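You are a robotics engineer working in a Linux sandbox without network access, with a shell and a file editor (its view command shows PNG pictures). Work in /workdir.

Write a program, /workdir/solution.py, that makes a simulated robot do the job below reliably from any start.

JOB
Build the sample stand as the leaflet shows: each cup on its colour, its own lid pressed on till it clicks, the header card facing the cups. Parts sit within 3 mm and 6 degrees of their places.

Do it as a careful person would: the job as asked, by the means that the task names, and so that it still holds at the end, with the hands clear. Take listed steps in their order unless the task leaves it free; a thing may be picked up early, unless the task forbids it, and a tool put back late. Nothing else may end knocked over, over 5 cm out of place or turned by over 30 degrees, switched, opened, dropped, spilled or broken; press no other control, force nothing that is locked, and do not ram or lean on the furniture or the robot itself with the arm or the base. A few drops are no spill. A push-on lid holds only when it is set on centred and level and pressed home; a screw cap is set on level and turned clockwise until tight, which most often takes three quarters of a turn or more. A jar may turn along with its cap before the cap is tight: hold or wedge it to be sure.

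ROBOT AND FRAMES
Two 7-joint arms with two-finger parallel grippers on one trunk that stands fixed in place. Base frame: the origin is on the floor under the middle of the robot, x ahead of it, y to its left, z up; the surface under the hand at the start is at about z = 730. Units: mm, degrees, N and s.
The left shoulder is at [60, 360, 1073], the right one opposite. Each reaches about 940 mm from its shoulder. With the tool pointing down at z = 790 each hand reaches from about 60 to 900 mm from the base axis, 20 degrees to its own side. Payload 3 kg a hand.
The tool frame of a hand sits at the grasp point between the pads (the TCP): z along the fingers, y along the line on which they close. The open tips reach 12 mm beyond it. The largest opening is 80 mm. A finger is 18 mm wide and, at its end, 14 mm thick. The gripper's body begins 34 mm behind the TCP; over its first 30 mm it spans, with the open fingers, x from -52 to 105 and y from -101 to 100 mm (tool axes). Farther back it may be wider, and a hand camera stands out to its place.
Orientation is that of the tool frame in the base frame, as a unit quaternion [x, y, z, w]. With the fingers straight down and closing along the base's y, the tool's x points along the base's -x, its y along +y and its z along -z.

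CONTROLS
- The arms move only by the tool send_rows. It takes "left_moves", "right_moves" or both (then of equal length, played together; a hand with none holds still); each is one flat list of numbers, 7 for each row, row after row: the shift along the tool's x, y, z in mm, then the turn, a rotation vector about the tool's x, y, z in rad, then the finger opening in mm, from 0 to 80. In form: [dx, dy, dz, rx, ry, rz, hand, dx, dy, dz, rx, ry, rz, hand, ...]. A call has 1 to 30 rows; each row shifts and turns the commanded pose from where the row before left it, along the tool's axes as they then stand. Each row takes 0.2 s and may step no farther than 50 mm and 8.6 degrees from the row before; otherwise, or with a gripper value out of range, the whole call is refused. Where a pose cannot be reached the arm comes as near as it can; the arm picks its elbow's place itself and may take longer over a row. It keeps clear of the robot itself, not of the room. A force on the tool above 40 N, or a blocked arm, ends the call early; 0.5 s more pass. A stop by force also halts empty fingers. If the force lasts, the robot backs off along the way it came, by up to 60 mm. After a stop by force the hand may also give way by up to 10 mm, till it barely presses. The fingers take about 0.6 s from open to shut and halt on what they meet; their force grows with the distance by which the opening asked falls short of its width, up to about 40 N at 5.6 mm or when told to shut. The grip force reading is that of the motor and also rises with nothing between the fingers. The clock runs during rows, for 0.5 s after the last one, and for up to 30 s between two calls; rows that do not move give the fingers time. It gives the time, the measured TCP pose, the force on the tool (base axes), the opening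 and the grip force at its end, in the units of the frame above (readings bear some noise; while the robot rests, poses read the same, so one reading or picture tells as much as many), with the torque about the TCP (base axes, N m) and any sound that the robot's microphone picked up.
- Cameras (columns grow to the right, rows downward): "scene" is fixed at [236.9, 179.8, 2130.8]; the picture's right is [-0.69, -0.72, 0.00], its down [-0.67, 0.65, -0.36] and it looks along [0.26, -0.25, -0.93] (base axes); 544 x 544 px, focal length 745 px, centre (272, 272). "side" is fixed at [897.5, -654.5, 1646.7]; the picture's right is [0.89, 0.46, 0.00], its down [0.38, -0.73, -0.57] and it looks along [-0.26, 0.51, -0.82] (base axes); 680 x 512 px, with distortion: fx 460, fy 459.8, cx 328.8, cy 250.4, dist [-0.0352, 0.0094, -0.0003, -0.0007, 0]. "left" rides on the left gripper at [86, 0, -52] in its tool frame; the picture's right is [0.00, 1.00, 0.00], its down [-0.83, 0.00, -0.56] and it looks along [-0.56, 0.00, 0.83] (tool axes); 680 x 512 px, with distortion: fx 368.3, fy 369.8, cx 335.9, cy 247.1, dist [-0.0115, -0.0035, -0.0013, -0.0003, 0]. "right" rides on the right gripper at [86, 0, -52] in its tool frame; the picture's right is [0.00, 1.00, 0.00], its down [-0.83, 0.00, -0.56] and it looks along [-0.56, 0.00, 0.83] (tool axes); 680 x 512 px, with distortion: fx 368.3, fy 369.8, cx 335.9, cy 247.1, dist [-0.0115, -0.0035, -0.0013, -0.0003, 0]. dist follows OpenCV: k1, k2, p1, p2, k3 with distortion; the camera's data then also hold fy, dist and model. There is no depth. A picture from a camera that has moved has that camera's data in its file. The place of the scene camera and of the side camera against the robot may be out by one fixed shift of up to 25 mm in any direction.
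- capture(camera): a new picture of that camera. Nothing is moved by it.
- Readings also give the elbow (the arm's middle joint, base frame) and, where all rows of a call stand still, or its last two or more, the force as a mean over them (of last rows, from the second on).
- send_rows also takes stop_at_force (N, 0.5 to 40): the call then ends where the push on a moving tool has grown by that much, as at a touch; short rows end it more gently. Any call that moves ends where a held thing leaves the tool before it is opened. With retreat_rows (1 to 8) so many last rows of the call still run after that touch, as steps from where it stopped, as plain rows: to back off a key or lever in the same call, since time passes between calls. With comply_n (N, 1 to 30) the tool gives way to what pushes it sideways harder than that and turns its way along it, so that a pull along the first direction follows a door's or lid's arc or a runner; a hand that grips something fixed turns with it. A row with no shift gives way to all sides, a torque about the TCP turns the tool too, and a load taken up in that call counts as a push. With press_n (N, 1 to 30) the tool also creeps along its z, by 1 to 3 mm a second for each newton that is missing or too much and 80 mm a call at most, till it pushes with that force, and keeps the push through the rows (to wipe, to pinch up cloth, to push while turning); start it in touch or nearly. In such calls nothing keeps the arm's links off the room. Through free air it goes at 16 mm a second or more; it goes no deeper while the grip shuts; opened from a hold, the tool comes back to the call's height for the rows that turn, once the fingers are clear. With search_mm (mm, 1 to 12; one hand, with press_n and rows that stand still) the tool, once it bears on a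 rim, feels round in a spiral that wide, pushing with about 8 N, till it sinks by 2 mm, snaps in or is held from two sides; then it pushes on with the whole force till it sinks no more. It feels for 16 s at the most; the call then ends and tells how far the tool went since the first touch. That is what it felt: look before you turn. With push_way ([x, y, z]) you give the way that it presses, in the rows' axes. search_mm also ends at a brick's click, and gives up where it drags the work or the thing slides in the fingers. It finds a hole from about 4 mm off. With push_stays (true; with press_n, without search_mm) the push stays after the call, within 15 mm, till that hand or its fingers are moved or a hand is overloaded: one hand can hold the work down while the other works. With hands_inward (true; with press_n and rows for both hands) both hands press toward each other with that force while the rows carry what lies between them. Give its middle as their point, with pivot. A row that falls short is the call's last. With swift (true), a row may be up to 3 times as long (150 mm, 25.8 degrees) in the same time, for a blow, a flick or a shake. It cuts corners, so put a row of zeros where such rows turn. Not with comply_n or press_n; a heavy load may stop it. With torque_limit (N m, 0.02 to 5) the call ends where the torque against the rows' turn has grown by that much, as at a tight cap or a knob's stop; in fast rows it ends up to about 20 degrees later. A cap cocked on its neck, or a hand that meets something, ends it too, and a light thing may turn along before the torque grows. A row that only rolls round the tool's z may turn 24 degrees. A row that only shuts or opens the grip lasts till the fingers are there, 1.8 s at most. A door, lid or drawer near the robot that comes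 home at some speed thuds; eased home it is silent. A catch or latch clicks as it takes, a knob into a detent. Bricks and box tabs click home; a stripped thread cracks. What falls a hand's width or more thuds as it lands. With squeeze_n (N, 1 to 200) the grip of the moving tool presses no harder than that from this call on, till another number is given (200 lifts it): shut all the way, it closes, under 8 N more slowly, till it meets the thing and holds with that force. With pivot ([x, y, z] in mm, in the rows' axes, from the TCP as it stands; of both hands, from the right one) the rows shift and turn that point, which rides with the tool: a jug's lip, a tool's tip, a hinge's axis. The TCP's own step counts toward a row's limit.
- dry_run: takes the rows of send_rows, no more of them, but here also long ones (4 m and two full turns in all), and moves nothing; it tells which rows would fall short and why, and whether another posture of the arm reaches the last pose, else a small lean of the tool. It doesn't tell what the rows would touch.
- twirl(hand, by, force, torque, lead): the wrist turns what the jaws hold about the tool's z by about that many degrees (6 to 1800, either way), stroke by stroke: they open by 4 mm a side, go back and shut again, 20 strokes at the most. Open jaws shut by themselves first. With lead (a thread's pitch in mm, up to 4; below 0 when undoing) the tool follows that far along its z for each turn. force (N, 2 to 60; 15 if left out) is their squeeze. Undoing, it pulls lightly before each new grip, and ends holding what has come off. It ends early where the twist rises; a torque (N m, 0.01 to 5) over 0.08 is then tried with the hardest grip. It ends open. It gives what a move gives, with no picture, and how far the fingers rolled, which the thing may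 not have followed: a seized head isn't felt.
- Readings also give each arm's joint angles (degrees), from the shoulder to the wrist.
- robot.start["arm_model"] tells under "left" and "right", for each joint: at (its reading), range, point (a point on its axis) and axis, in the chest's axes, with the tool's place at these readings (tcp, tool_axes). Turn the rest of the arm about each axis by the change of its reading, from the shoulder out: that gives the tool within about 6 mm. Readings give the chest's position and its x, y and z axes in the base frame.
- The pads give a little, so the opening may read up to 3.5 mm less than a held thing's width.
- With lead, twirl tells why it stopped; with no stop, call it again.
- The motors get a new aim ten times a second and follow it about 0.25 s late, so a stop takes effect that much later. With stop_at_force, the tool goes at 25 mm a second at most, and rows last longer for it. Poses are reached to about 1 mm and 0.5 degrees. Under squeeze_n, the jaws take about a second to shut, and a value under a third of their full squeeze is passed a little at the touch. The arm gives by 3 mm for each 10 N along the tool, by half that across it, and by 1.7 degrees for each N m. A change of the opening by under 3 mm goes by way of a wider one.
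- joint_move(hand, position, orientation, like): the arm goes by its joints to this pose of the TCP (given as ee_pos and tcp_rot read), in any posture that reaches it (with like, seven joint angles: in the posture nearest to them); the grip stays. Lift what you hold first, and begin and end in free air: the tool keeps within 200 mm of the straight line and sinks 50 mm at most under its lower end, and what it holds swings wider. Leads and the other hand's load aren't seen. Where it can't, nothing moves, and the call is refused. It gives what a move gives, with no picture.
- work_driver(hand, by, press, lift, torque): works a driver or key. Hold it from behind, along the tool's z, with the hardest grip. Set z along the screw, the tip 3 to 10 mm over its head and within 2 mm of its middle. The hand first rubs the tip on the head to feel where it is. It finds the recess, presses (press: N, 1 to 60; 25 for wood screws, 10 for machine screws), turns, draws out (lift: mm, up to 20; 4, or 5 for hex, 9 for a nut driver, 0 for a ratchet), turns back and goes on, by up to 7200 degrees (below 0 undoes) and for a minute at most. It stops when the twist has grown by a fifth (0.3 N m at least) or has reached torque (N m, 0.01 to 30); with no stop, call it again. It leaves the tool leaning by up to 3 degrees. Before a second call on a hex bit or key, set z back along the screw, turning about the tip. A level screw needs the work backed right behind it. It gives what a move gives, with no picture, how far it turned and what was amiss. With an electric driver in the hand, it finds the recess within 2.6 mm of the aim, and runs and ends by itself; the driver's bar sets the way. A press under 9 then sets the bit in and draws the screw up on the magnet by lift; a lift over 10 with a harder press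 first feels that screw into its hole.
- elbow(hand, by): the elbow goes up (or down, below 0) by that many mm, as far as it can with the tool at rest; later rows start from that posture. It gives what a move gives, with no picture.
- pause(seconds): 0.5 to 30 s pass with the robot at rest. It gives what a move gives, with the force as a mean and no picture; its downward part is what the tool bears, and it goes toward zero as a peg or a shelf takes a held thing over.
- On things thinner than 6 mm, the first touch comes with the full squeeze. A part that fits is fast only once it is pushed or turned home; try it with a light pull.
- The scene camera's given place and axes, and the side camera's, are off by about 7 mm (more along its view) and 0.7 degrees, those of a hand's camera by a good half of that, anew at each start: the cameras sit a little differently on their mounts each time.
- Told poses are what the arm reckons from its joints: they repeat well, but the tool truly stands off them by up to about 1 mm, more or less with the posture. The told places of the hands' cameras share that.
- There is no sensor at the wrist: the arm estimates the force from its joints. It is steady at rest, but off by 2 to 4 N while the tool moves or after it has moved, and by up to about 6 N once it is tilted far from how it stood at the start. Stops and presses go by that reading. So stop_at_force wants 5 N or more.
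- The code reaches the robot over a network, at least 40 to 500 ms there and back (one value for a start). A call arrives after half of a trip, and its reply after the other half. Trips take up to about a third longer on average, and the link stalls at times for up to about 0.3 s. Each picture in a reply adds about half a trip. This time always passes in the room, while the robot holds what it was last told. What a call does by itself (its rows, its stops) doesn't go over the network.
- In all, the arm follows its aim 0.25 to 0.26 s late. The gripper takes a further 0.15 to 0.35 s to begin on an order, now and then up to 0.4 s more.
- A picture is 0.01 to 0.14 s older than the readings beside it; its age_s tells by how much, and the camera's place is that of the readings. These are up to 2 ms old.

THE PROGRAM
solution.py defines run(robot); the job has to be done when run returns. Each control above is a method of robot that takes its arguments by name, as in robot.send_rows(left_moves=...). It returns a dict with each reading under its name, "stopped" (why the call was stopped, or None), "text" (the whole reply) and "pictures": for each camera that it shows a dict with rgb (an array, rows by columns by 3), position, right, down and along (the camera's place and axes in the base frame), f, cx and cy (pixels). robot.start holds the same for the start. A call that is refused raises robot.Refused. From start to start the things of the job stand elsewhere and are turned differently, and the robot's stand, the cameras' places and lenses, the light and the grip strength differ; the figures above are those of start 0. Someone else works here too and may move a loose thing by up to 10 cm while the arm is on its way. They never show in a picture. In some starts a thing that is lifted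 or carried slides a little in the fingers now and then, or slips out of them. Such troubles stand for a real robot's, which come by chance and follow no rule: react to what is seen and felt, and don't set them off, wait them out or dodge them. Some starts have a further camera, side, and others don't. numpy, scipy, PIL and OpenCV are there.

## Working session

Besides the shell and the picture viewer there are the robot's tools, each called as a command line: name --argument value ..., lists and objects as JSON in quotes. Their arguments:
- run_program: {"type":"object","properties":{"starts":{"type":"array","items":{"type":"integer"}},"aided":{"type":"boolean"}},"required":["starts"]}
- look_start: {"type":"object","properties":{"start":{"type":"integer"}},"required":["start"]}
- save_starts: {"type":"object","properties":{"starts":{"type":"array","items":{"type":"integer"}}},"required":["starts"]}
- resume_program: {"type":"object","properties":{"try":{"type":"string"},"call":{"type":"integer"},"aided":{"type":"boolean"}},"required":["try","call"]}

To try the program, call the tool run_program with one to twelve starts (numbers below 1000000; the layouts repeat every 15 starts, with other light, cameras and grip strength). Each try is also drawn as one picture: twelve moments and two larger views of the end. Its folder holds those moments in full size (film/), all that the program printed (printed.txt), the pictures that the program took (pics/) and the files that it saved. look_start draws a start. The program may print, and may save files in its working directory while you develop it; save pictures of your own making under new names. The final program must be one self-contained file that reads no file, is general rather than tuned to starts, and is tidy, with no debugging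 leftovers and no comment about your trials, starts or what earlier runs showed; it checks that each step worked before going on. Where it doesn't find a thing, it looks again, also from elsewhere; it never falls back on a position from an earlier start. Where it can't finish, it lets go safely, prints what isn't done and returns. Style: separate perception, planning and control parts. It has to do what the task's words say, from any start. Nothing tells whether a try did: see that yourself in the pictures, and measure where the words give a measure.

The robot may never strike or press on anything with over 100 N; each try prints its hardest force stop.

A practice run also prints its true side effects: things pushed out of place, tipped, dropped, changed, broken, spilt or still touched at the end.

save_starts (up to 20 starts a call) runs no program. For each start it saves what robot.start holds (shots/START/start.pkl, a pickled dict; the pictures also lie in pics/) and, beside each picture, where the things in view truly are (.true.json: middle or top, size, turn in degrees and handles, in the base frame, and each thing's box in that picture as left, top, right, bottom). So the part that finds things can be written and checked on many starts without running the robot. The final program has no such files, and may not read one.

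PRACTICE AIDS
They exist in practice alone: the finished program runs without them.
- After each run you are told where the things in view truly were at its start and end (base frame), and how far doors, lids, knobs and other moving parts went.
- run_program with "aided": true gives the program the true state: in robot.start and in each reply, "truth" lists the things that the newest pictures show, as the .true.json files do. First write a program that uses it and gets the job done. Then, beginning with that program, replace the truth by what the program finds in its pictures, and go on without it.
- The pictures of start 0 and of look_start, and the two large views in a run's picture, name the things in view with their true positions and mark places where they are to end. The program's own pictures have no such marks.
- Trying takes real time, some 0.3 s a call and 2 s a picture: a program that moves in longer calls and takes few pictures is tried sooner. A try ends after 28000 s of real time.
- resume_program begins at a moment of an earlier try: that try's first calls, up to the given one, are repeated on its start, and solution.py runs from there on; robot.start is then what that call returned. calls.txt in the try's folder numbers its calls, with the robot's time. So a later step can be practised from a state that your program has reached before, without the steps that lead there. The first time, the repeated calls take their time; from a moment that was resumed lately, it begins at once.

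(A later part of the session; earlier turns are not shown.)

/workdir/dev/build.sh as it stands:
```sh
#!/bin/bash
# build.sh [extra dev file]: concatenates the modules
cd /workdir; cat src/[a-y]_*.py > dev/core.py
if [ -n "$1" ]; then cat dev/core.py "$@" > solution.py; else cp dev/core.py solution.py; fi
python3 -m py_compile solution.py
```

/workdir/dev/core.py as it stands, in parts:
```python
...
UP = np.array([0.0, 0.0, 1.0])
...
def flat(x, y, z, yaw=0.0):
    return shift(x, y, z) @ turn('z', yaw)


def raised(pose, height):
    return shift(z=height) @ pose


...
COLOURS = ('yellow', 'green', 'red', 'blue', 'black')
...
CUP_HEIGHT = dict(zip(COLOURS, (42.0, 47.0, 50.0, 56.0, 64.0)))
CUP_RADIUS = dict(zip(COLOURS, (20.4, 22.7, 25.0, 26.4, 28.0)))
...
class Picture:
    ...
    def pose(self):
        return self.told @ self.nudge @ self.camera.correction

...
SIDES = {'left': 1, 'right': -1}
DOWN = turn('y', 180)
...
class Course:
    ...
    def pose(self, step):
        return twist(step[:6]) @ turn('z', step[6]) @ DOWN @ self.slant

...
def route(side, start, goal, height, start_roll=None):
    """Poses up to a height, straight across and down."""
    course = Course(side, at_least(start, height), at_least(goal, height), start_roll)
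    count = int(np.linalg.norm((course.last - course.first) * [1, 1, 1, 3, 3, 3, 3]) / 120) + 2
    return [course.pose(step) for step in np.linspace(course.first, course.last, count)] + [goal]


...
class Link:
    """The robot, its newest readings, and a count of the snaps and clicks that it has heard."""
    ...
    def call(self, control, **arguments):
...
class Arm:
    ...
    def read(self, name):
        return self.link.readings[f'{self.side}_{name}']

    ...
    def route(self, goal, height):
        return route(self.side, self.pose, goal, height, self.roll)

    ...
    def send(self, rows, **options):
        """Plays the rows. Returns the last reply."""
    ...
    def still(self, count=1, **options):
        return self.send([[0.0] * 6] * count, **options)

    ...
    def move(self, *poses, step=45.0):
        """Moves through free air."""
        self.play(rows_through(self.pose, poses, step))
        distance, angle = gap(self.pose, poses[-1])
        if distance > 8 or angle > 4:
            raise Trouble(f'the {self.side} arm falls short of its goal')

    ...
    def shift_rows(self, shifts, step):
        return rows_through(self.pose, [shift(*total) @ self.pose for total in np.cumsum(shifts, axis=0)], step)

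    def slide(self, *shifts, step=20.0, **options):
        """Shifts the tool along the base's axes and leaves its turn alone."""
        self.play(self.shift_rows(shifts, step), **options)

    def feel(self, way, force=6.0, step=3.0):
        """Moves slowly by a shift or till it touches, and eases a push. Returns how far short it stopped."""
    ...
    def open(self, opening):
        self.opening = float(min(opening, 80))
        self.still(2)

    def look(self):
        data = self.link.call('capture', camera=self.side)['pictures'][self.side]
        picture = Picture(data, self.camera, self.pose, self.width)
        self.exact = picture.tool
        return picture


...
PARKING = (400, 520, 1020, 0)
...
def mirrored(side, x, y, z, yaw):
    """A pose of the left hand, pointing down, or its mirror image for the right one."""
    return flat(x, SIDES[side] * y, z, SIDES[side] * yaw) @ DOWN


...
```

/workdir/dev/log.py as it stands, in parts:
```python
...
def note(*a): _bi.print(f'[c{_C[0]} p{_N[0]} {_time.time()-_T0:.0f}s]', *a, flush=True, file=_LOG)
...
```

View /tmp/v.png

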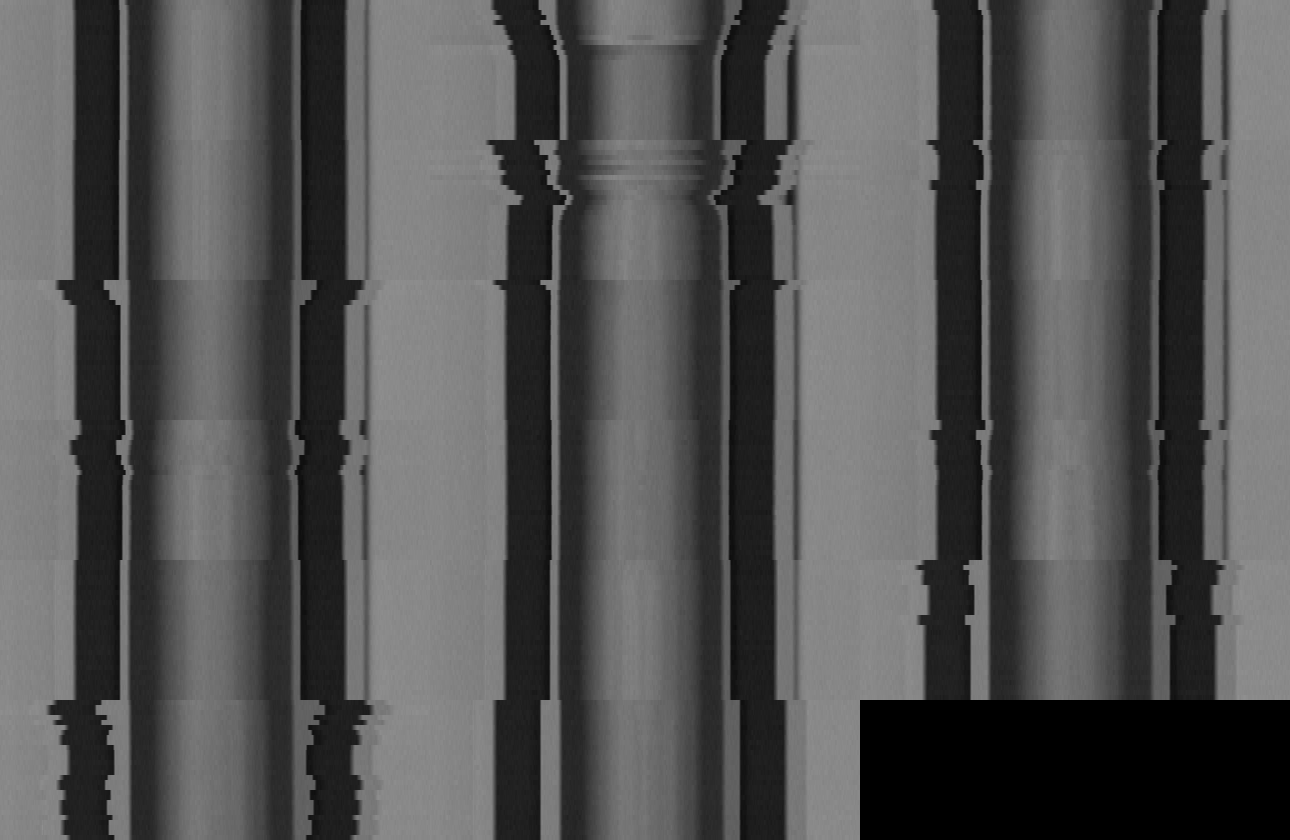

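```bash
cd /workdir; cat > dev/x6.py <<'EOF'
MODES = [(200, 2, 14), (200, 2, 4), (200, 2.5, 4)]
REPEAT = 6
def run(robot):
    link = Link(robot); arms = {s: Arm(link, s) for s in SIDES}
    truth = {t['name']: t for t in robot.start['truth']}
    def trial(arm, colour, squeeze, dent, before):
        D = 2 * CUP_RADIUS[colour]
        arm.opening = D + before; arm.still(1)
        arm.opening = max(0.0, D - dent)
        t0 = link.readings['time_s']
        out = ''
        for i in range(2):
            rep = arm.still(1, squeeze_n=squeeze) if i == 0 else link.call('pause', seconds=0.5)
            if i == 0: out += f"[{rep['time_s'] - t0:.1f}s]"
            out += f"{D - arm.width:.1f}" + ('S' if rep['stopped'] else '') + ('CRACK' if 'crack' in rep['text'] else '') + '>'
        return out[:-1] + f"({arm.read('finger_force')})"
    for colour in COLOURS:
        if f'{colour} sample cup' not in truth: continue
        x, y, _ = truth[f'{colour} sample cup']['centre']
        if x > 800: continue
        side = 'left' if y > 0 else 'right'
        arm = arms[side]
        tool = flat(x, y, 730 + max(39.2, CUP_HEIGHT[colour] - 4)) @ DOWN
        arm.opening = 2 * CUP_RADIUS[colour] + 14
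        try: arm.move(*arm.route(raised(tool, 60), 950)); arm.move(tool, step=8)
        except Trouble as t: note(t); continue
        for mode in MODES:
            note('RESULT', colour, mode, *(trial(arm, colour, *mode) for _ in range(REPEAT)))
        arm.open(80); arm.slide(180 * UP)
        arm.move(*arm.route(mirrored(side, *PARKING), 950))
EOF
dev/build.sh dev/log.py dev/x6.py
```

```text
(no output)
```

run_program --starts '[13,26]' --aided true

```text
start 13: the program ran to its end; ended at 400 s after 295 calls; force stops 0; side effects: none; picture: runs/037_start13/film.png
truly, at the start (base frame, mm): sample stand base middle [598.0, -102.0, 741.0], turned -85.0 degrees; holed shelf middle [712.0, -85.0, 734.0], turned -90.0 degrees; wooden upright middle [633.0, 283.0, 758.0], turned -149.0 degrees; dark cross peg middle [752.0, -319.0, 734.0], turned -46.0 degrees; wooden upright middle [799.0, -39.0, 758.0], turned -47.0 degrees; dark cross peg middle [789.0, -254.0, 734.0], turned 127.0 degrees; header card middle [877.0, -358.0, 793.0], turned -87.0 degrees; yellow sample cup middle [561.0, 238.0, 751.0], turned -127.0 degrees; green sample cup middle [451.0, -64.0, 753.0], turned 86.0 degrees; red sample cup middle [719.0, 290.0, 755.0], turned -108.0 degrees; blue sample cup middle [437.0, 162.0, 758.0], turned 128.0 degrees; black sample cup middle [695.0, 180.0, 762.0], turned 161.0 degrees; yellow cup lid middle [368.0, -167.0, 737.0], turned 56.0 degrees; green cup lid middle [739.0, -402.0, 737.0], turned 13.0 degrees; red cup lid middle [646.0, -390.0, 737.0], turned 62.0 degrees; blue cup lid middle [399.0, -288.0, 737.0], turned 150.0 degrees
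truly, at the end (base frame, mm): sample stand base middle [598.0, -102.0, 741.0], turned -85.0 degrees; holed shelf middle [712.0, -85.0, 734.0], turned -90.0 degrees; wooden upright middle [633.0, 283.0, 758.0], turned -149.0 degrees; dark cross peg middle [752.0, -319.0, 734.0], turned -46.0 degrees; wooden upright middle [799.0, -39.0, 758.0], turned -47.0 degrees; dark cross peg middle [789.0, -254.0, 734.0], turned 127.0 degrees; header card middle [877.0, -358.0, 793.0], turned -87.0 degrees; yellow sample cup middle [561.0, 238.0, 751.0], turned -130.0 degrees; green sample cup middle [450.0, -64.0, 753.0], turned 81.0 degrees; red sample cup middle [719.0, 290.0, 755.0], turned -97.0 degrees; blue sample cup middle [437.0, 163.0, 758.0], turned 135.0 degrees; black sample cup middle [695.0, 180.0, 762.0], turned 165.0 degrees; yellow cup lid middle [368.0, -167.0, 737.0], turned 56.0 degrees; green cup lid middle [739.0, -402.0, 737.0], turned 13.0 degrees; red cup lid middle [646.0, -390.0, 737.0], turned 62.0 degrees; blue cup lid middle [399.0, -288.0, 737.0], turned 150.0 degrees

start 26: the program ran to its end; ended at 334 s after 236 calls; force stops 0; side effects: none; picture: runs/037_start26/film.png
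truly, at the start (base frame, mm): sample stand base middle [462.0, 64.0, 741.0], turned 48.0 degrees; holed shelf middle [704.0, -11.0, 734.0], turned -96.0 degrees; wooden upright middle [723.0, 282.0, 758.0], turned -8.0 degrees; dark cross peg middle [771.0, 244.0, 734.0], turned 15.0 degrees; wooden upright middle [789.0, 115.0, 758.0], turned -178.0 degrees; dark cross peg middle [887.0, -270.0, 734.0], turned 133.0 degrees; header card middle [820.0, -321.0, 793.0], turned -90.0 degrees; yellow sample cup middle [505.0, 291.0, 751.0], turned 22.0 degrees; green sample cup middle [403.0, 308.0, 753.0], turned 68.0 degrees; red sample cup middle [811.0, 331.0, 755.0], turned 83.0 degrees; blue sample cup middle [701.0, 380.0, 758.0], turned -89.0 degrees; black sample cup middle [594.0, 300.0, 762.0], turned 47.0 degrees; yellow cup lid middle [655.0, -307.0, 737.0], turned 100.0 degrees; green cup lid middle [568.0, -241.0, 737.0], turned 37.0 degrees; red cup lid middle [685.0, -377.0, 737.0], turned 85.0 degrees; blue cup lid middle [385.0, -270.0, 737.0], turned 149.0 degrees
truly, at the end (base frame, mm): sample stand base middle [462.0, 64.0, 741.0], turned 48.0 degrees; holed shelf middle [704.0, -11.0, 734.0], turned -96.0 degrees; wooden upright middle [723.0, 282.0, 758.0], turned -8.0 degrees; dark cross peg middle [771.0, 244.0, 734.0], turned 15.0 degrees; wooden upright middle [789.0, 115.0, 758.0], turned -178.0 degrees; dark cross peg middle [887.0, -270.0, 734.0], turned 133.0 degrees; header card middle [820.0, -321.0, 793.0], turned -90.0 degrees; yellow sample cup middle [505.0, 291.0, 751.0], turned 15.0 degrees; green sample cup middle [402.0, 309.0, 753.0], turned 75.0 degrees; red sample cup middle [811.0, 331.0, 755.0], turned 83.0 degrees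; blue sample cup middle [701.0, 381.0, 758.0], turned -88.0 degrees; black sample cup middle [594.0, 300.0, 762.0], turned 45.0 degrees; yellow cup lid middle [655.0, -307.0, 737.0], turned 100.0 degrees; green cup lid middle [568.0, -241.0, 737.0], turned 37.0 degrees; red cup lid middle [685.0, -377.0, 737.0], turned 85.0 degrees; blue cup lid middle [385.0, -270.0, 737.0], turned 149.0 degrees
```

```bash
cd /workdir; grep -h RESULT runs/037_start*/log.txt | cut -d' ' -f5-
```

```text
yellow (200, 2, 14) [1.2s]3.5>-1.3(0.0) [1.0s]1.7>1.9(1.0) [1.2s]1.7>1.7(0.8) [1.5s]0.1S>1.9(0.3) [1.2s]1.9>1.7(1.4) [1.1s]7.2>1.7(0.1)
yellow (200, 2, 4) [1.1s]1.7>1.7(0.0) [1.7s]1.7>1.7(0.0) [1.0s]1.7>1.7(0.0) [1.4s]1.7>1.7(0.0) [1.7s]1.7>1.7(0.0) [1.0s]1.7>1.7(0.1)
yellow (200, 2.5, 4) [1.0s]2.6>2.6(0.0) [1.2s]2.6>2.6(0.1) [1.0s]2.6>2.6(0.1) [1.3s]2.6>2.6(0.0) [1.2s]2.6>2.6(0.2) [1.0s]2.6>2.6(0.1)
green (200, 2, 14) [1.4s]2.2S>2.2(0.8) [1.2s]1.9>1.9(0.8) [1.2s]1.7>1.7(1.1) [1.5s]3.3S>2.2(1.5) [1.2s]1.9>1.9(0.8) [1.0s]1.7>1.7(0.8)
green (200, 2, 4) [1.0s]3.5>1.2(1.3) [1.0s]3.5>2.2(9.2) [1.0s]3.5>2.2(9.7) [1.0s]2.4>2.4(1.5) [1.9s]1.7>2.2(0.5) [1.0s]1.9>1.9(1.2)
green (200, 2.5, 4) [1.4s]2.6S>2.6(1.3) [1.2s]2.4>2.4(1.2) [2.2s]2.6>2.4(0.7) [2.1s]2.4>2.2(1.1) [2.3s]-0.4>2.4(0.9) [1.6s]2.6>2.4(1.3)
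red (200, 2, 14) [1.1s]2.2>2.2(1.4) [1.6s]1.9S>1.9(1.2) [1.0s]1.7>1.7(1.0) [3.0s]1.7>1.7(1.2) [2.0s]1.7>1.7(1.0) [1.0s]4.0>1.9(1.0)
red (200, 2, 4) [5.6s]1.5>1.5(2.1) [1.0s]1.9>1.9(2.7) [1.6s]1.9>1.7(1.6) [1.0s]4.0>1.7(0.6) [1.0s]4.0>1.7(0.9) [1.6s]1.9>1.9(1.8)
red (200, 2.5, 4) [1.2s]2.6>2.6(1.3) [1.7s]2.2>-11.6(1.4) [1.0s]1.9>1.9(2.6) [1.0s]2.4>2.6(1.3) [1.7s]2.4>10.2(8.3) [1.2s]2.4>2.4(1.6)
blue (200, 2, 14) [1.7s]2.0S>2.0(1.6) [1.2s]1.7>1.7(0.9) [1.2s]3.6>1.3(1.5) [2.4s]1.5>2.0(1.4) [1.2s]2.0>2.0(0.9) [1.0s]1.5>1.5(1.3)
blue (200, 2, 4) [1.0s]3.6>1.5(1.7) [5.6s]1.5>1.5(0.9) [1.2s]3.8>1.5(1.3) [1.2s]3.8>2.2(9.5) [2.0s]1.5>1.5(0.1) [1.2s]1.5>1.5(0.2)
blue (200, 2.5, 4) [1.2s]2.2>2.2(0.9) [1.1s]4.3>2.0(1.1) [2.1s]2.2>2.2(1.2) [2.3s]2.7>2.2(2.5) [1.3s]4.3>2.0(2.1) [1.2s]2.4>2.2(2.4)
black (200, 2, 14) [1.0s]2.2>2.2(0.8) [1.2s]1.9>1.9(1.3) [1.2s]1.7>1.7(0.9) [2.0s]1.9>1.7(1.3) [1.0s]1.5>1.5(1.1) [1.0s]3.8>-0.8(0.0)
black (200, 2, 4) [5.5s]1.5>1.7(0.7) [2.5s]2.2>2.4(1.2) [1.9s]1.9>1.7(0.3) [1.2s]1.7>1.7(0.0) [1.7s]1.7>1.7(0.2) [1.7s]1.7>1.7(0.1)
black (200, 2.5, 4) [1.0s]2.4>2.4(1.9) [1.5s]2.4>1.9(2.2) [1.7s]4.5>2.4(1.0) [1.2s]4.5>2.2(0.9) [1.7s]2.6>2.4(2.6) [1.6s]2.2>1.9(1.8)
yellow (200, 2, 14) [1.8s]2.4>2.0(0.7) [1.0s]1.5>1.5(1.0) [1.2s]3.2>1.5(1.0) [2.0s]1.5>1.5(1.3) [2.0s]2.2>1.9(1.0) [5.6s]1.5>1.5(0.8)
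yellow (200, 2, 4) [5.6s]1.5>1.5(0.1) [5.6s]1.5>1.5(0.0) [1.2s]1.5>1.5(0.0) [1.1s]1.5>1.5(0.1) [1.7s]1.5>1.5(0.1) [1.2s]1.5>1.5(0.1)
yellow (200, 2.5, 4) [1.2s]2.0>2.0(1.1) [2.1s]2.4>2.2(0.9) [0.9s]4.1>-0.2(0.0) [1.0s]2.6>2.6(1.1) [1.0s]2.0>2.0(1.3) [1.9s]2.4>2.4(2.4)
green (200, 2, 14) [1.0s]3.2>-0.7(0.1) [1.6s]2.2S>2.2(0.6) [1.2s]1.9>1.9(1.0) [1.2s]2.9>1.7(0.1) [1.4s]3.4>2.0(1.1) [1.2s]1.7>1.5(0.9)
green (200, 2, 4) [1.8s]1.7>1.5(0.6) [1.7s]-1.0>8.7(8.5) [1.7s]2.2>1.7(2.1) [1.0s]2.4>1.9(2.0) [1.5s]1.5>1.5(1.9) [2.4s]2.2>1.7(2.1)
green (200, 2.5, 4) [1.0s]2.2>2.0(1.7) [5.6s]1.5>1.5(1.8) [1.0s]1.9>1.9(1.8) [1.0s]2.0>2.0(2.1) [5.5s]1.5>1.5(1.5) [1.0s]1.9>1.9(2.3)
blue (200, 2, 14) [1.0s]1.8>1.8(1.0) [1.2s]2.8>1.5(0.6) [1.1s]1.6>1.6(1.4) [1.2s]3.3>1.8(0.1) [1.2s]2.0>2.0(1.2) [1.1s]1.5>1.5(1.0)
blue (200, 2, 4) [1.4s]2.1S>2.1(1.4) [1.9s]2.1S>1.8(1.2) [1.0s]1.5>1.5(1.6) [1.8s]1.8>2.0(1.5) [1.9s]2.1>1.6(1.4) [5.6s]1.3>1.3(0.8)
blue (200, 2.5, 4) [1.6s]2.8>2.1(0.8) [1.0s]3.7>1.6(3.0) [5.6s]1.6>1.6(1.1) [1.0s]2.1>2.1(1.6) [1.7s]1.8>1.8(1.3) [1.2s]2.5>2.5(1.2)
black (200, 2, 14) [1.2s]1.6>1.6(1.5) [5.5s]1.4>1.4(0.8) [1.2s]1.4>1.4(0.1) [1.2s]1.4>1.4(0.0) [1.0s]1.4>1.4(0.0) [1.1s]1.4>1.4(0.0)
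black (200, 2, 4) [1.2s]1.4>1.4(0.1) [1.2s]1.4>1.4(0.1) [1.7s]1.4>1.4(0.0) [1.0s]1.4>1.4(0.1) [1.7s]1.4>1.4(0.0) [1.2s]1.4>1.4(0.0)
black (200, 2.5, 4) [1.2s]2.3>2.3(0.8) [1.8s]2.4>2.3(0.8) [1.0s]4.0>1.9(1.5) [1.6s]2.4>1.9(1.5) [1.0s]2.3>2.3(1.9) [1.8s]2.4>2.3(1.7)
```

```bash
cd /workdir; python3 - <<'EOF'
s=open('dev/x6.py').read()
s=s.replace("MODES = [(200, 2, 14), (200, 2, 4), (200, 2.5, 4)]\nREPEAT = 6","MODES = [(200, 0.6, 14), (200, 1.0, 14), (200, 1.4, 14)]\nREPEAT = 6")
open('dev/x6.py','w').write(s)
EOF
dev/build.sh dev/log.py dev/x6.py
```

```text
(no output)
```

run_program --starts '[18,25]' --aided true

```text
start 18: the program ran to its end; ended at 301 s after 236 calls; force stops 0; side effects: none; picture: runs/038_start18/film.png
truly, at the start (base frame, mm): sample stand base middle [452.0, -13.0, 741.0], turned 38.0 degrees; holed shelf middle [712.0, -85.0, 734.0], turned -90.0 degrees; wooden upright middle [572.0, 215.0, 758.0], turned 72.0 degrees; dark cross peg middle [650.0, -223.0, 734.0], turned -164.0 degrees; wooden upright middle [778.0, 227.0, 758.0], turned -130.0 degrees; dark cross peg middle [695.0, -331.0, 734.0], turned 6.0 degrees; header card middle [879.0, -357.0, 793.0], turned -120.0 degrees; yellow sample cup middle [866.0, 247.0, 751.0], turned 37.0 degrees; green sample cup middle [695.0, 166.0, 753.0], turned -137.0 degrees; red sample cup middle [788.0, 79.0, 755.0], turned -168.0 degrees; blue sample cup middle [661.0, 270.0, 758.0], turned 51.0 degrees; black sample cup middle [480.0, 229.0, 762.0], turned 129.0 degrees; yellow cup lid middle [454.0, -283.0, 737.0], turned 89.0 degrees; green cup lid middle [665.0, -462.0, 737.0], turned 79.0 degrees; red cup lid middle [512.0, -460.0, 737.0],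 turned 46.0 degrees; blue cup lid middle [767.0, -334.0, 737.0], turned -66.0 degrees
truly, at the end (base frame, mm): sample stand base middle [452.0, -13.0, 741.0], turned 38.0 degrees; holed shelf middle [712.0, -85.0, 734.0], turned -90.0 degrees; wooden upright middle [572.0, 215.0, 758.0], turned 72.0 degrees; dark cross peg middle [650.0, -223.0, 734.0], turned -164.0 degrees; wooden upright middle [778.0, 227.0, 758.0], turned -130.0 degrees; dark cross peg middle [695.0, -331.0, 734.0], turned 6.0 degrees; header card middle [879.0, -357.0, 793.0], turned -120.0 degrees; yellow sample cup middle [866.0, 247.0, 751.0], turned 37.0 degrees; green sample cup middle [695.0, 166.0, 753.0], turned -137.0 degrees; red sample cup middle [788.0, 79.0, 755.0], turned -167.0 degrees; blue sample cup middle [661.0, 272.0, 758.0], turned 48.0 degrees; black sample cup middle [480.0, 230.0, 762.0], turned 131.0 degrees; yellow cup lid middle [454.0, -283.0, 737.0], turned 89.0 degrees; green cup lid middle [665.0, -462.0, 737.0], turned 79.0 degrees; red cup lid middle [512.0, -460.0, 737.0], turned 46.0 degrees; blue cup lid middle [767.0, -334.0, 737.0], turned -66.0 degrees

start 25: the program ran to its end; ended at 336 s after 236 calls; force stops 0; side effects: none; picture: runs/038_start25/film.png
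truly, at the start (base frame, mm): sample stand base middle [503.0, 31.0, 741.0], turned 99.0 degrees; holed shelf middle [661.0, 22.0, 734.0], turned -90.0 degrees; wooden upright middle [671.0, 348.0, 758.0], turned -161.0 degrees; dark cross peg middle [765.0, 143.0, 734.0], turned -83.0 degrees; wooden upright middle [770.0, -107.0, 758.0], turned 2.0 degrees; dark cross peg middle [571.0, -206.0, 734.0], turned -105.0 degrees; header card middle [868.0, -230.0, 793.0], turned -88.0 degrees; yellow sample cup middle [708.0, 429.0, 751.0], turned 56.0 degrees; green sample cup middle [593.0, 421.0, 753.0], turned -105.0 degrees; red sample cup middle [763.0, 296.0, 755.0], turned -167.0 degrees; blue sample cup middle [845.0, 445.0, 758.0], turned -100.0 degrees; black sample cup middle [596.0, 306.0, 762.0], turned -6.0 degrees; yellow cup lid middle [399.0, -222.0, 737.0], turned -90.0 degrees; green cup lid middle [586.0, -305.0, 737.0], turned 70.0 degrees; red cup lid middle [757.0, -280.0, 737.0], turned 106.0 degrees; blue cup lid middle [770.0, -197.0, 737.0], turned 89.0 degrees
truly, at the end (base frame, mm): sample stand base middle [503.0, 31.0, 741.0], turned 99.0 degrees; holed shelf middle [661.0, 22.0, 734.0], turned -90.0 degrees; wooden upright middle [671.0, 348.0, 758.0], turned -161.0 degrees; dark cross peg middle [765.0, 143.0, 734.0], turned -83.0 degrees; wooden upright middle [770.0, -107.0, 758.0], turned 2.0 degrees; dark cross peg middle [571.0, -206.0, 734.0], turned -105.0 degrees; header card middle [868.0, -230.0, 793.0], turned -88.0 degrees; yellow sample cup middle [708.0, 430.0, 751.0], turned 54.0 degrees; green sample cup middle [593.0, 421.0, 753.0], turned -105.0 degrees; red sample cup middle [763.0, 297.0, 755.0], turned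 -166.0 degrees; blue sample cup middle [845.0, 445.0, 758.0], turned -100.0 degrees; black sample cup middle [596.0, 307.0, 762.0], turned -10.0 degrees; yellow cup lid middle [399.0, -222.0, 737.0], turned -90.0 degrees; green cup lid middle [586.0, -305.0, 737.0], turned 70.0 degrees; red cup lid middle [757.0, -280.0, 737.0], turned 106.0 degrees; blue cup lid middle [770.0, -197.0, 737.0], turned 89.0 degrees
```

```bash
cd /workdir; grep -h RESULT runs/038_start*/log.txt | cut -d' ' -f5-
```

```text
green (200, 0.6, 14) [1.1s]0.4>0.4(0.2) [1.0s]0.4>0.4(0.1) [1.2s]0.4>0.4(0.0) [1.0s]0.4>0.4(0.1) [1.0s]0.4>0.4(0.1) [1.2s]0.4>0.4(0.1)
green (200, 1.0, 14) [1.0s]1.0>1.0(0.5) [1.2s]1.0>1.0(0.3) [1.0s]1.0>1.0(0.1) [1.0s]1.0>1.0(0.0) [1.0s]1.0>1.0(0.0) [1.2s]1.0>1.0(0.0)
green (200, 1.4, 14) [1.2s]1.0>1.0(0.1) [1.2s]1.0>1.0(0.1) [1.2s]1.0>1.0(0.0) [1.4s]1.0>1.0(0.0) [1.2s]1.0>1.0(0.2) [1.2s]1.0>1.0(0.1)
red (200, 0.6, 14) [1.1s]0.7>0.7(0.9) [1.1s]0.6>0.6(0.1) [1.1s]0.6>0.6(0.0) [1.1s]0.6>0.6(0.0) [1.2s]0.6>0.6(0.1) [1.1s]0.6>0.6(0.1)
red (200, 1.0, 14) [1.1s]0.6>0.6(0.1) [1.4s]0.6>0.6(0.1) [1.0s]0.6>0.6(0.1) [1.0s]0.6>0.6(0.1) [1.2s]0.6>0.6(0.1) [1.2s]0.6>0.6(0.0)
red (200, 1.4, 14) [1.1s]1.0>1.0(0.9) [1.8s]1.0>1.2(1.2) [2.4s]0.9>0.9(0.4) [1.9s]1.2>0.9(0.4) [1.0s]0.9>0.9(0.4) [1.2s]0.9>0.9(0.2)
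blue (200, 0.6, 14) [1.2s]0.7>0.7(0.9) [1.1s]0.7>0.7(0.1) [1.1s]0.7>0.7(0.1) [1.1s]0.7>0.7(0.0) [1.2s]0.7>0.7(0.0) [1.2s]0.7>0.7(0.1)
blue (200, 1.0, 14) [1.2s]0.7>0.7(0.0) [1.2s]0.7>0.7(0.1) [1.3s]0.7>0.7(0.1) [1.2s]0.7>0.7(0.1) [1.1s]0.7>0.7(0.1) [1.1s]0.7>0.7(0.0)
blue (200, 1.4, 14) [0.9s]1.1>1.1(1.2) [1.4s]2.3>1.0(0.2) [1.3s]1.3>1.3(0.4) [1.9s]1.3>1.3(0.9) [1.2s]1.0>1.0(1.4) [1.9s]1.4>1.0(1.0)
black (200, 0.6, 14) [1.2s]0.2>0.2(0.0) [0.9s]0.2>0.2(0.0) [1.1s]0.2>0.2(0.0) [1.1s]0.2>0.2(0.0) [1.2s]0.2>0.2(0.0) [1.2s]0.2>0.2(0.2)
black (200, 1.0, 14) [1.0s]0.8>0.8(0.6) [1.2s]0.8>0.8(0.2) [1.2s]0.7>0.8(0.0) [1.2s]0.8>0.8(0.0) [1.2s]0.8>0.8(0.1) [1.0s]0.8>0.8(0.0)
black (200, 1.4, 14) [1.3s]1.2>1.2(1.4) [1.0s]2.5>1.0(0.5) [2.8s]1.0>1.0(0.7) [5.6s]1.0>1.0(0.4) [1.0s]0.9>0.9(0.1) [1.1s]0.9>0.9(0.0)
yellow (200, 0.6, 14) [1.3s]0.6>0.6(1.2) [2.1s]0.3>0.3(0.1) [1.1s]0.3>0.3(0.1) [1.5s]0.3>0.3(0.1) [1.3s]0.3>0.3(0.1) [1.1s]0.3>0.3(0.0)
yellow (200, 1.0, 14) [1.3s]1.0>1.0(0.8) [1.1s]0.8>0.8(1.2) [1.2s]0.8>0.8(1.2) [5.8s]0.6>0.6(0.2) [1.3s]0.6>0.6(0.1) [5.8s]0.6>0.6(0.1)
yellow (200, 1.4, 14) [1.5s]1.3>1.3(1.2) [2.0s]1.8>1.6(1.4) [1.3s]1.6>1.6(0.4) [1.4s]1.6>1.6(0.1) [1.2s]1.3>1.3(0.1) [1.3s]1.3>1.3(0.1)
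green (200, 0.6, 14) [1.4s]0.9>0.9(0.1) [1.3s]0.9>0.9(0.0) [1.3s]0.9>0.9(0.0) [1.3s]0.9>0.9(0.1) [1.3s]0.9>0.9(0.0) [1.5s]0.9>0.9(0.1)
green (200, 1.0, 14) [1.3s]0.9>0.9(0.0) [1.1s]0.9>0.9(0.0) [1.3s]0.9>0.9(0.1) [1.3s]0.9>0.9(0.0) [1.3s]0.9>0.9(0.1) [1.3s]0.9>0.9(0.1)
green (200, 1.4, 14) [1.3s]0.9>0.9(0.0) [1.2s]0.9>0.9(0.1) [1.2s]0.9>0.9(0.1) [1.3s]0.9>0.9(0.0) [1.3s]0.9>0.9(0.0) [1.3s]0.9>0.9(0.1)
red (200, 0.6, 14) [1.2s]1.0>1.0(0.0) [1.1s]1.0>1.0(0.0) [1.3s]1.0>1.0(0.1) [1.4s]1.0>1.0(0.0) [1.4s]1.0>1.0(0.1) [1.4s]1.0>1.0(0.2)
red (200, 1.0, 14) [1.3s]1.0>1.0(0.0) [1.3s]1.0>1.0(0.0) [1.3s]1.0>1.0(0.2) [1.2s]1.0>1.0(0.0) [1.2s]1.0>1.0(0.0) [1.3s]1.0>1.0(0.1)
red (200, 1.4, 14) [1.3s]1.0>1.0(0.0) [1.3s]1.0>1.0(0.0) [1.3s]1.0>1.0(0.0) [1.1s]1.0>1.0(0.2) [1.3s]1.0>1.0(0.1) [1.3s]1.0>1.0(0.0)
black (200, 0.6, 14) [1.4s]1.0>0.8(0.6) [1.4s]0.5>0.5(0.8) [1.2s]0.5>0.5(0.1) [1.4s]0.5>0.5(0.2) [1.4s]0.5>0.5(0.0) [1.2s]0.5>0.5(0.1)
black (200, 1.0, 14) [1.4s]0.5>0.5(0.0) [1.4s]0.5>0.5(0.2) [1.3s]0.5>0.5(0.0) [1.1s]0.5>0.5(0.0) [1.3s]0.5>0.5(0.0) [1.5s]0.5>0.5(0.1)
black (200, 1.4, 14) [1.3s]1.2>1.2(1.0) [2.0s]1.2>3.5(4.6) [1.4s]1.8>1.8(1.0) [1.4s]1.5>1.5(1.4) [1.1s]1.0>1.0(0.9) [1.6s]3.5>1.2(0.4)
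```

```bash
cd /workdir; cat > dev/x7.py <<'EOF'
def run(robot):
    link = Link(robot); arms = {s: Arm(link, s) for s in SIDES}
    truth = {t['name']: t for t in robot.start['truth']}
    def trial(arm, colour, dent):
        D = 2 * CUP_RADIUS[colour]
        arm.opening = D + 10; arm.still(1)
        arm.opening = max(0.0, D - dent)
        t0 = link.readings['time_s']
        out = f'{dent}:'
        for i in range(2):
            rep = arm.still(1, squeeze_n=200) if i == 0 else link.call('pause', seconds=0.5)
            if i == 0: out += f"[{rep['time_s'] - t0:.1f}s]"
            out += f"{D - arm.width:.1f}" + ('S' if rep['stopped'] else '') + ('CRACK' if 'crack' in rep['text'] else '') + '>'
        return out[:-1] + f"({arm.read('finger_force')})"
    def where(arm, colour):
        arm.look(); rep = link.call('capture', camera=arm.side)
        t = [t for t in rep['truth'] if t['name'] == f'{colour} sample cup'][0]
        return np.round(np.array(t['centre']) + [0, 0, CUP_HEIGHT[colour] / 2] - arm.pose[:3, 3], 1), t['tilt'], arm.width, arm.read('finger_force')
    for colour, depth in zip(COLOURS, (7, 8.5, 10, 12, 16)):
        x, y, _ = truth[f'{colour} sample cup']['centre']
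        side = 'left' if y > 0 else 'right'
        arm = arms[side]
        tool = flat(x, y, 730 + CUP_HEIGHT[colour] - depth) @ DOWN
        arm.opening = 2 * CUP_RADIUS[colour] + 14
        try: arm.move(*arm.route(raised(tool, 60), 950)); arm.move(tool, step=8)
        except Trouble as t: note(t); continue
        line = []
        for dent in np.arange(0, 7.1, 0.6):
            line.append(trial(arm, colour, round(dent, 1)))
            if arm.read('finger_force') > 0.55: break
        note('RESULT', colour, 'depth', round(730 + CUP_HEIGHT[colour] - arm.pose[2, 3], 1), *line)
        note('RESULT   at rest', *where(arm, colour))
        arm.send(arm.shift_rows([20 * UP], 8))
        note('RESULT   lifted', *where(arm, colour))
        arm.send(arm.shift_rows([[30, 0, 0], [-60, 0, 0], [30, 0, 0], [0, 30, 0], [0, -60, 0], [0, 30, 0]], 31))
        note('RESULT   shaken', *where(arm, colour))
        arm.feel(-20 * UP, 5)
        arm.open(80); arm.slide(180 * UP)
        arm.move(*arm.route(mirrored(side, *PARKING), 950))
EOF
dev/build.sh dev/log.py dev/x7.py
```

```text
(no output)
```

run_program --starts '[13]' --aided true

```text
start 13: the program ran to its end; ended at 259 s after 208 calls; force stops 0; side effects: none; picture: runs/039_start13/film.png
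truly, at the start (base frame, mm): sample stand base middle [598.0, -102.0, 741.0], turned -85.0 degrees; holed shelf middle [712.0, -85.0, 734.0], turned -90.0 degrees; wooden upright middle [633.0, 283.0, 758.0], turned -149.0 degrees; dark cross peg middle [752.0, -319.0, 734.0], turned -46.0 degrees; wooden upright middle [799.0, -39.0, 758.0], turned -47.0 degrees; dark cross peg middle [789.0, -254.0, 734.0], turned 127.0 degrees; header card middle [877.0, -358.0, 793.0], turned -87.0 degrees; yellow sample cup middle [561.0, 238.0, 751.0], turned -127.0 degrees; green sample cup middle [451.0, -64.0, 753.0], turned 86.0 degrees; red sample cup middle [719.0, 290.0, 755.0], turned -108.0 degrees; blue sample cup middle [437.0, 162.0, 758.0], turned 128.0 degrees; black sample cup middle [695.0, 180.0, 762.0], turned 161.0 degrees; yellow cup lid middle [368.0, -167.0, 737.0], turned 56.0 degrees; green cup lid middle [739.0, -402.0, 737.0], turned 13.0 degrees; red cup lid middle [646.0, -390.0, 737.0], turned 62.0 degrees; blue cup lid middle [399.0, -288.0, 737.0], turned 150.0 degrees
truly, at the end (base frame, mm): sample stand base middle [598.0, -102.0, 741.0], turned -85.0 degrees; holed shelf middle [712.0, -85.0, 734.0], turned -90.0 degrees; wooden upright middle [633.0, 283.0, 758.0], turned -149.0 degrees; dark cross peg middle [752.0, -319.0, 734.0], turned -46.0 degrees; wooden upright middle [799.0, -39.0, 758.0], turned -47.0 degrees; dark cross peg middle [789.0, -254.0, 734.0], turned 127.0 degrees; header card middle [877.0, -358.0, 793.0], turned -87.0 degrees; yellow sample cup middle [561.0, 238.0, 751.0], turned -127.0 degrees; green sample cup middle [451.0, -65.0, 753.0], turned 86.0 degrees; red sample cup middle [719.0, 291.0, 755.0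], turned -107.0 degrees; blue sample cup middle [437.0, 163.0, 758.0], turned 128.0 degrees; black sample cup middle [695.0, 181.0, 762.0], turned 161.0 degrees; yellow cup lid middle [368.0, -167.0, 737.0], turned 56.0 degrees; green cup lid middle [739.0, -402.0, 737.0], turned 13.0 degrees; red cup lid middle [646.0, -390.0, 737.0], turned 62.0 degrees; blue cup lid middle [399.0, -288.0, 737.0], turned 150.0 degrees
```

```bash
cd /workdir; grep -h RESULT runs/039_start*/log.txt | cut -d' ' -f5-; cd dev; python3 view.py 039_start13 2 3 8 9 14 15
```

```text
yellow depth 7.5 0.0:[1.0s]-0.1>-0.1(0.0) 0.6:[1.0s]0.8>0.8(0.0) 1.2:[1.2s]0.8>0.8(0.1) 1.8:[1.0s]1.7>1.7(0.1) 2.4:[1.2s]2.8>2.8(0.0) 3.0:[1.2s]2.8>2.8(0.2) 3.6:[1.2s]3.5>3.8(0.2) 4.2:[1.5s]4.5S>4.5(1.1)
  at rest [0.1 0.  7.5] 0 36.3 1.1
  lifted [ 0.6 -0.1  7.4] 0 36.3 0.4
  shaken [0.2 0.4 7.6] 0 36.3 0.7
green depth 8.4 0.0:[1.2s]0.3>0.3(0.1) 0.6:[1.2s]0.3>0.3(0.1) 1.2:[1.0s]1.5>1.5(0.0) 1.8:[1.0s]1.5>1.5(0.0) 2.4:[1.1s]2.4>2.4(0.0) 3.0:[1.2s]3.3>3.3(0.3) 3.6:[5.6s]3.3>3.3(0.4) 4.2:[1.0s]4.0>4.0(0.3) 4.8:[1.0s]4.7>4.7(1.2)
  at rest [0.  0.4 7.9] 0 40.7 1.2
  lifted [-0.2 -0.1  7.6] 0 40.7 1.3
  shaken [-1.1 -0.5  7.8] 0 40.7 1.1
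red depth 9.6 0.0:[1.0s]0.5>0.5(0.0) 0.6:[1.0s]0.5>0.5(0.1) 1.2:[1.2s]1.5>1.5(0.1) 1.8:[1.2s]1.5>1.5(0.0) 2.4:[1.0s]2.4>2.4(0.0) 3.0:[1.2s]2.4>2.4(0.1) 3.6:[1.2s]3.5>3.5(0.0) 4.2:[1.0s]4.2>4.2(1.7)
  at rest [-0.1  0.3  9.6] 0 45.8 1.7
  lifted [-0.2  0.3  9.4] 0 45.8 0.4
  shaken [-0.5 -0.   8.7] 0 45.8 0.8
blue depth 11.7 0.0:[1.2s]0.1>0.1(0.1) 0.6:[1.4s]0.1>0.1(0.1) 1.2:[1.1s]1.3>1.3(0.1) 1.8:[1.2s]2.2>2.2(0.0) 2.4:[1.2s]2.2>2.2(0.1) 3.0:[1.2s]3.1>3.1(0.1) 3.6:[1.0s]3.1>3.1(0.1) 4.2:[1.2s]4.3>4.3(0.3) 4.8:[1.0s]5.2>5.0(0.5) 5.4:[2.1s]5.0>5.2(0.7)
  at rest [ 0.3  0.6 11.7] 0 47.6 0.7
  lifted [-0.   0.5 11.5] 0 47.6 1.0
  shaken [-0.8  0.2 11.6] 0 47.6 0.8
black depth 15.6 0.0:[1.4s]0.1>0.1(0.0) 0.6:[1.2s]0.1>0.1(0.1) 1.2:[1.0s]1.3>1.3(0.1) 1.8:[1.0s]2.2>2.2(0.0) 2.4:[1.2s]2.2>2.2(0.1) 3.0:[1.2s]3.1>3.1(0.1) 3.6:[1.2s]3.1>3.1(0.1) 4.2:[1.1s]4.2>4.2(0.0) 4.8:[1.2s]5.2>5.2(0.0) 5.4:[1.2s]5.2>5.2(0.1) 6.0:[1.2s]6.1>6.1(1.0)
  at rest [ 0.1  0.5 15.6] 0 49.9 1.0
  lifted [ 0.   0.8 15.1] 0 49.9 0.9
  shaken [ 0.4  0.4 15.6] 0 49.9 1.1
```

```bash
cd /workdir; grep -v RESULT runs/039_start13/log.txt | cut -c1-200
```

```text
[c25 p0 23s]   send_rows {'squeeze_n': 200} stopped in row 1 (left hand): the held thing left the tool; the commanded pose is now the measured one
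[c35 p3 38s]   feel short -0.49 F [-1.4  1.2  0.8]
[c76 p6 88s]   feel short -0.38 F [-1.8 -1.   1.1]
[c114 p9 133s]   feel short -0.64 F [ 0.8  0.6 -0.3]
[c158 p12 185s]   feel short -0.54 F [0.3 0.2 1.1]
[c205 p15 231s]   feel short -1.01 F [0.9 1.4 1. ]
```

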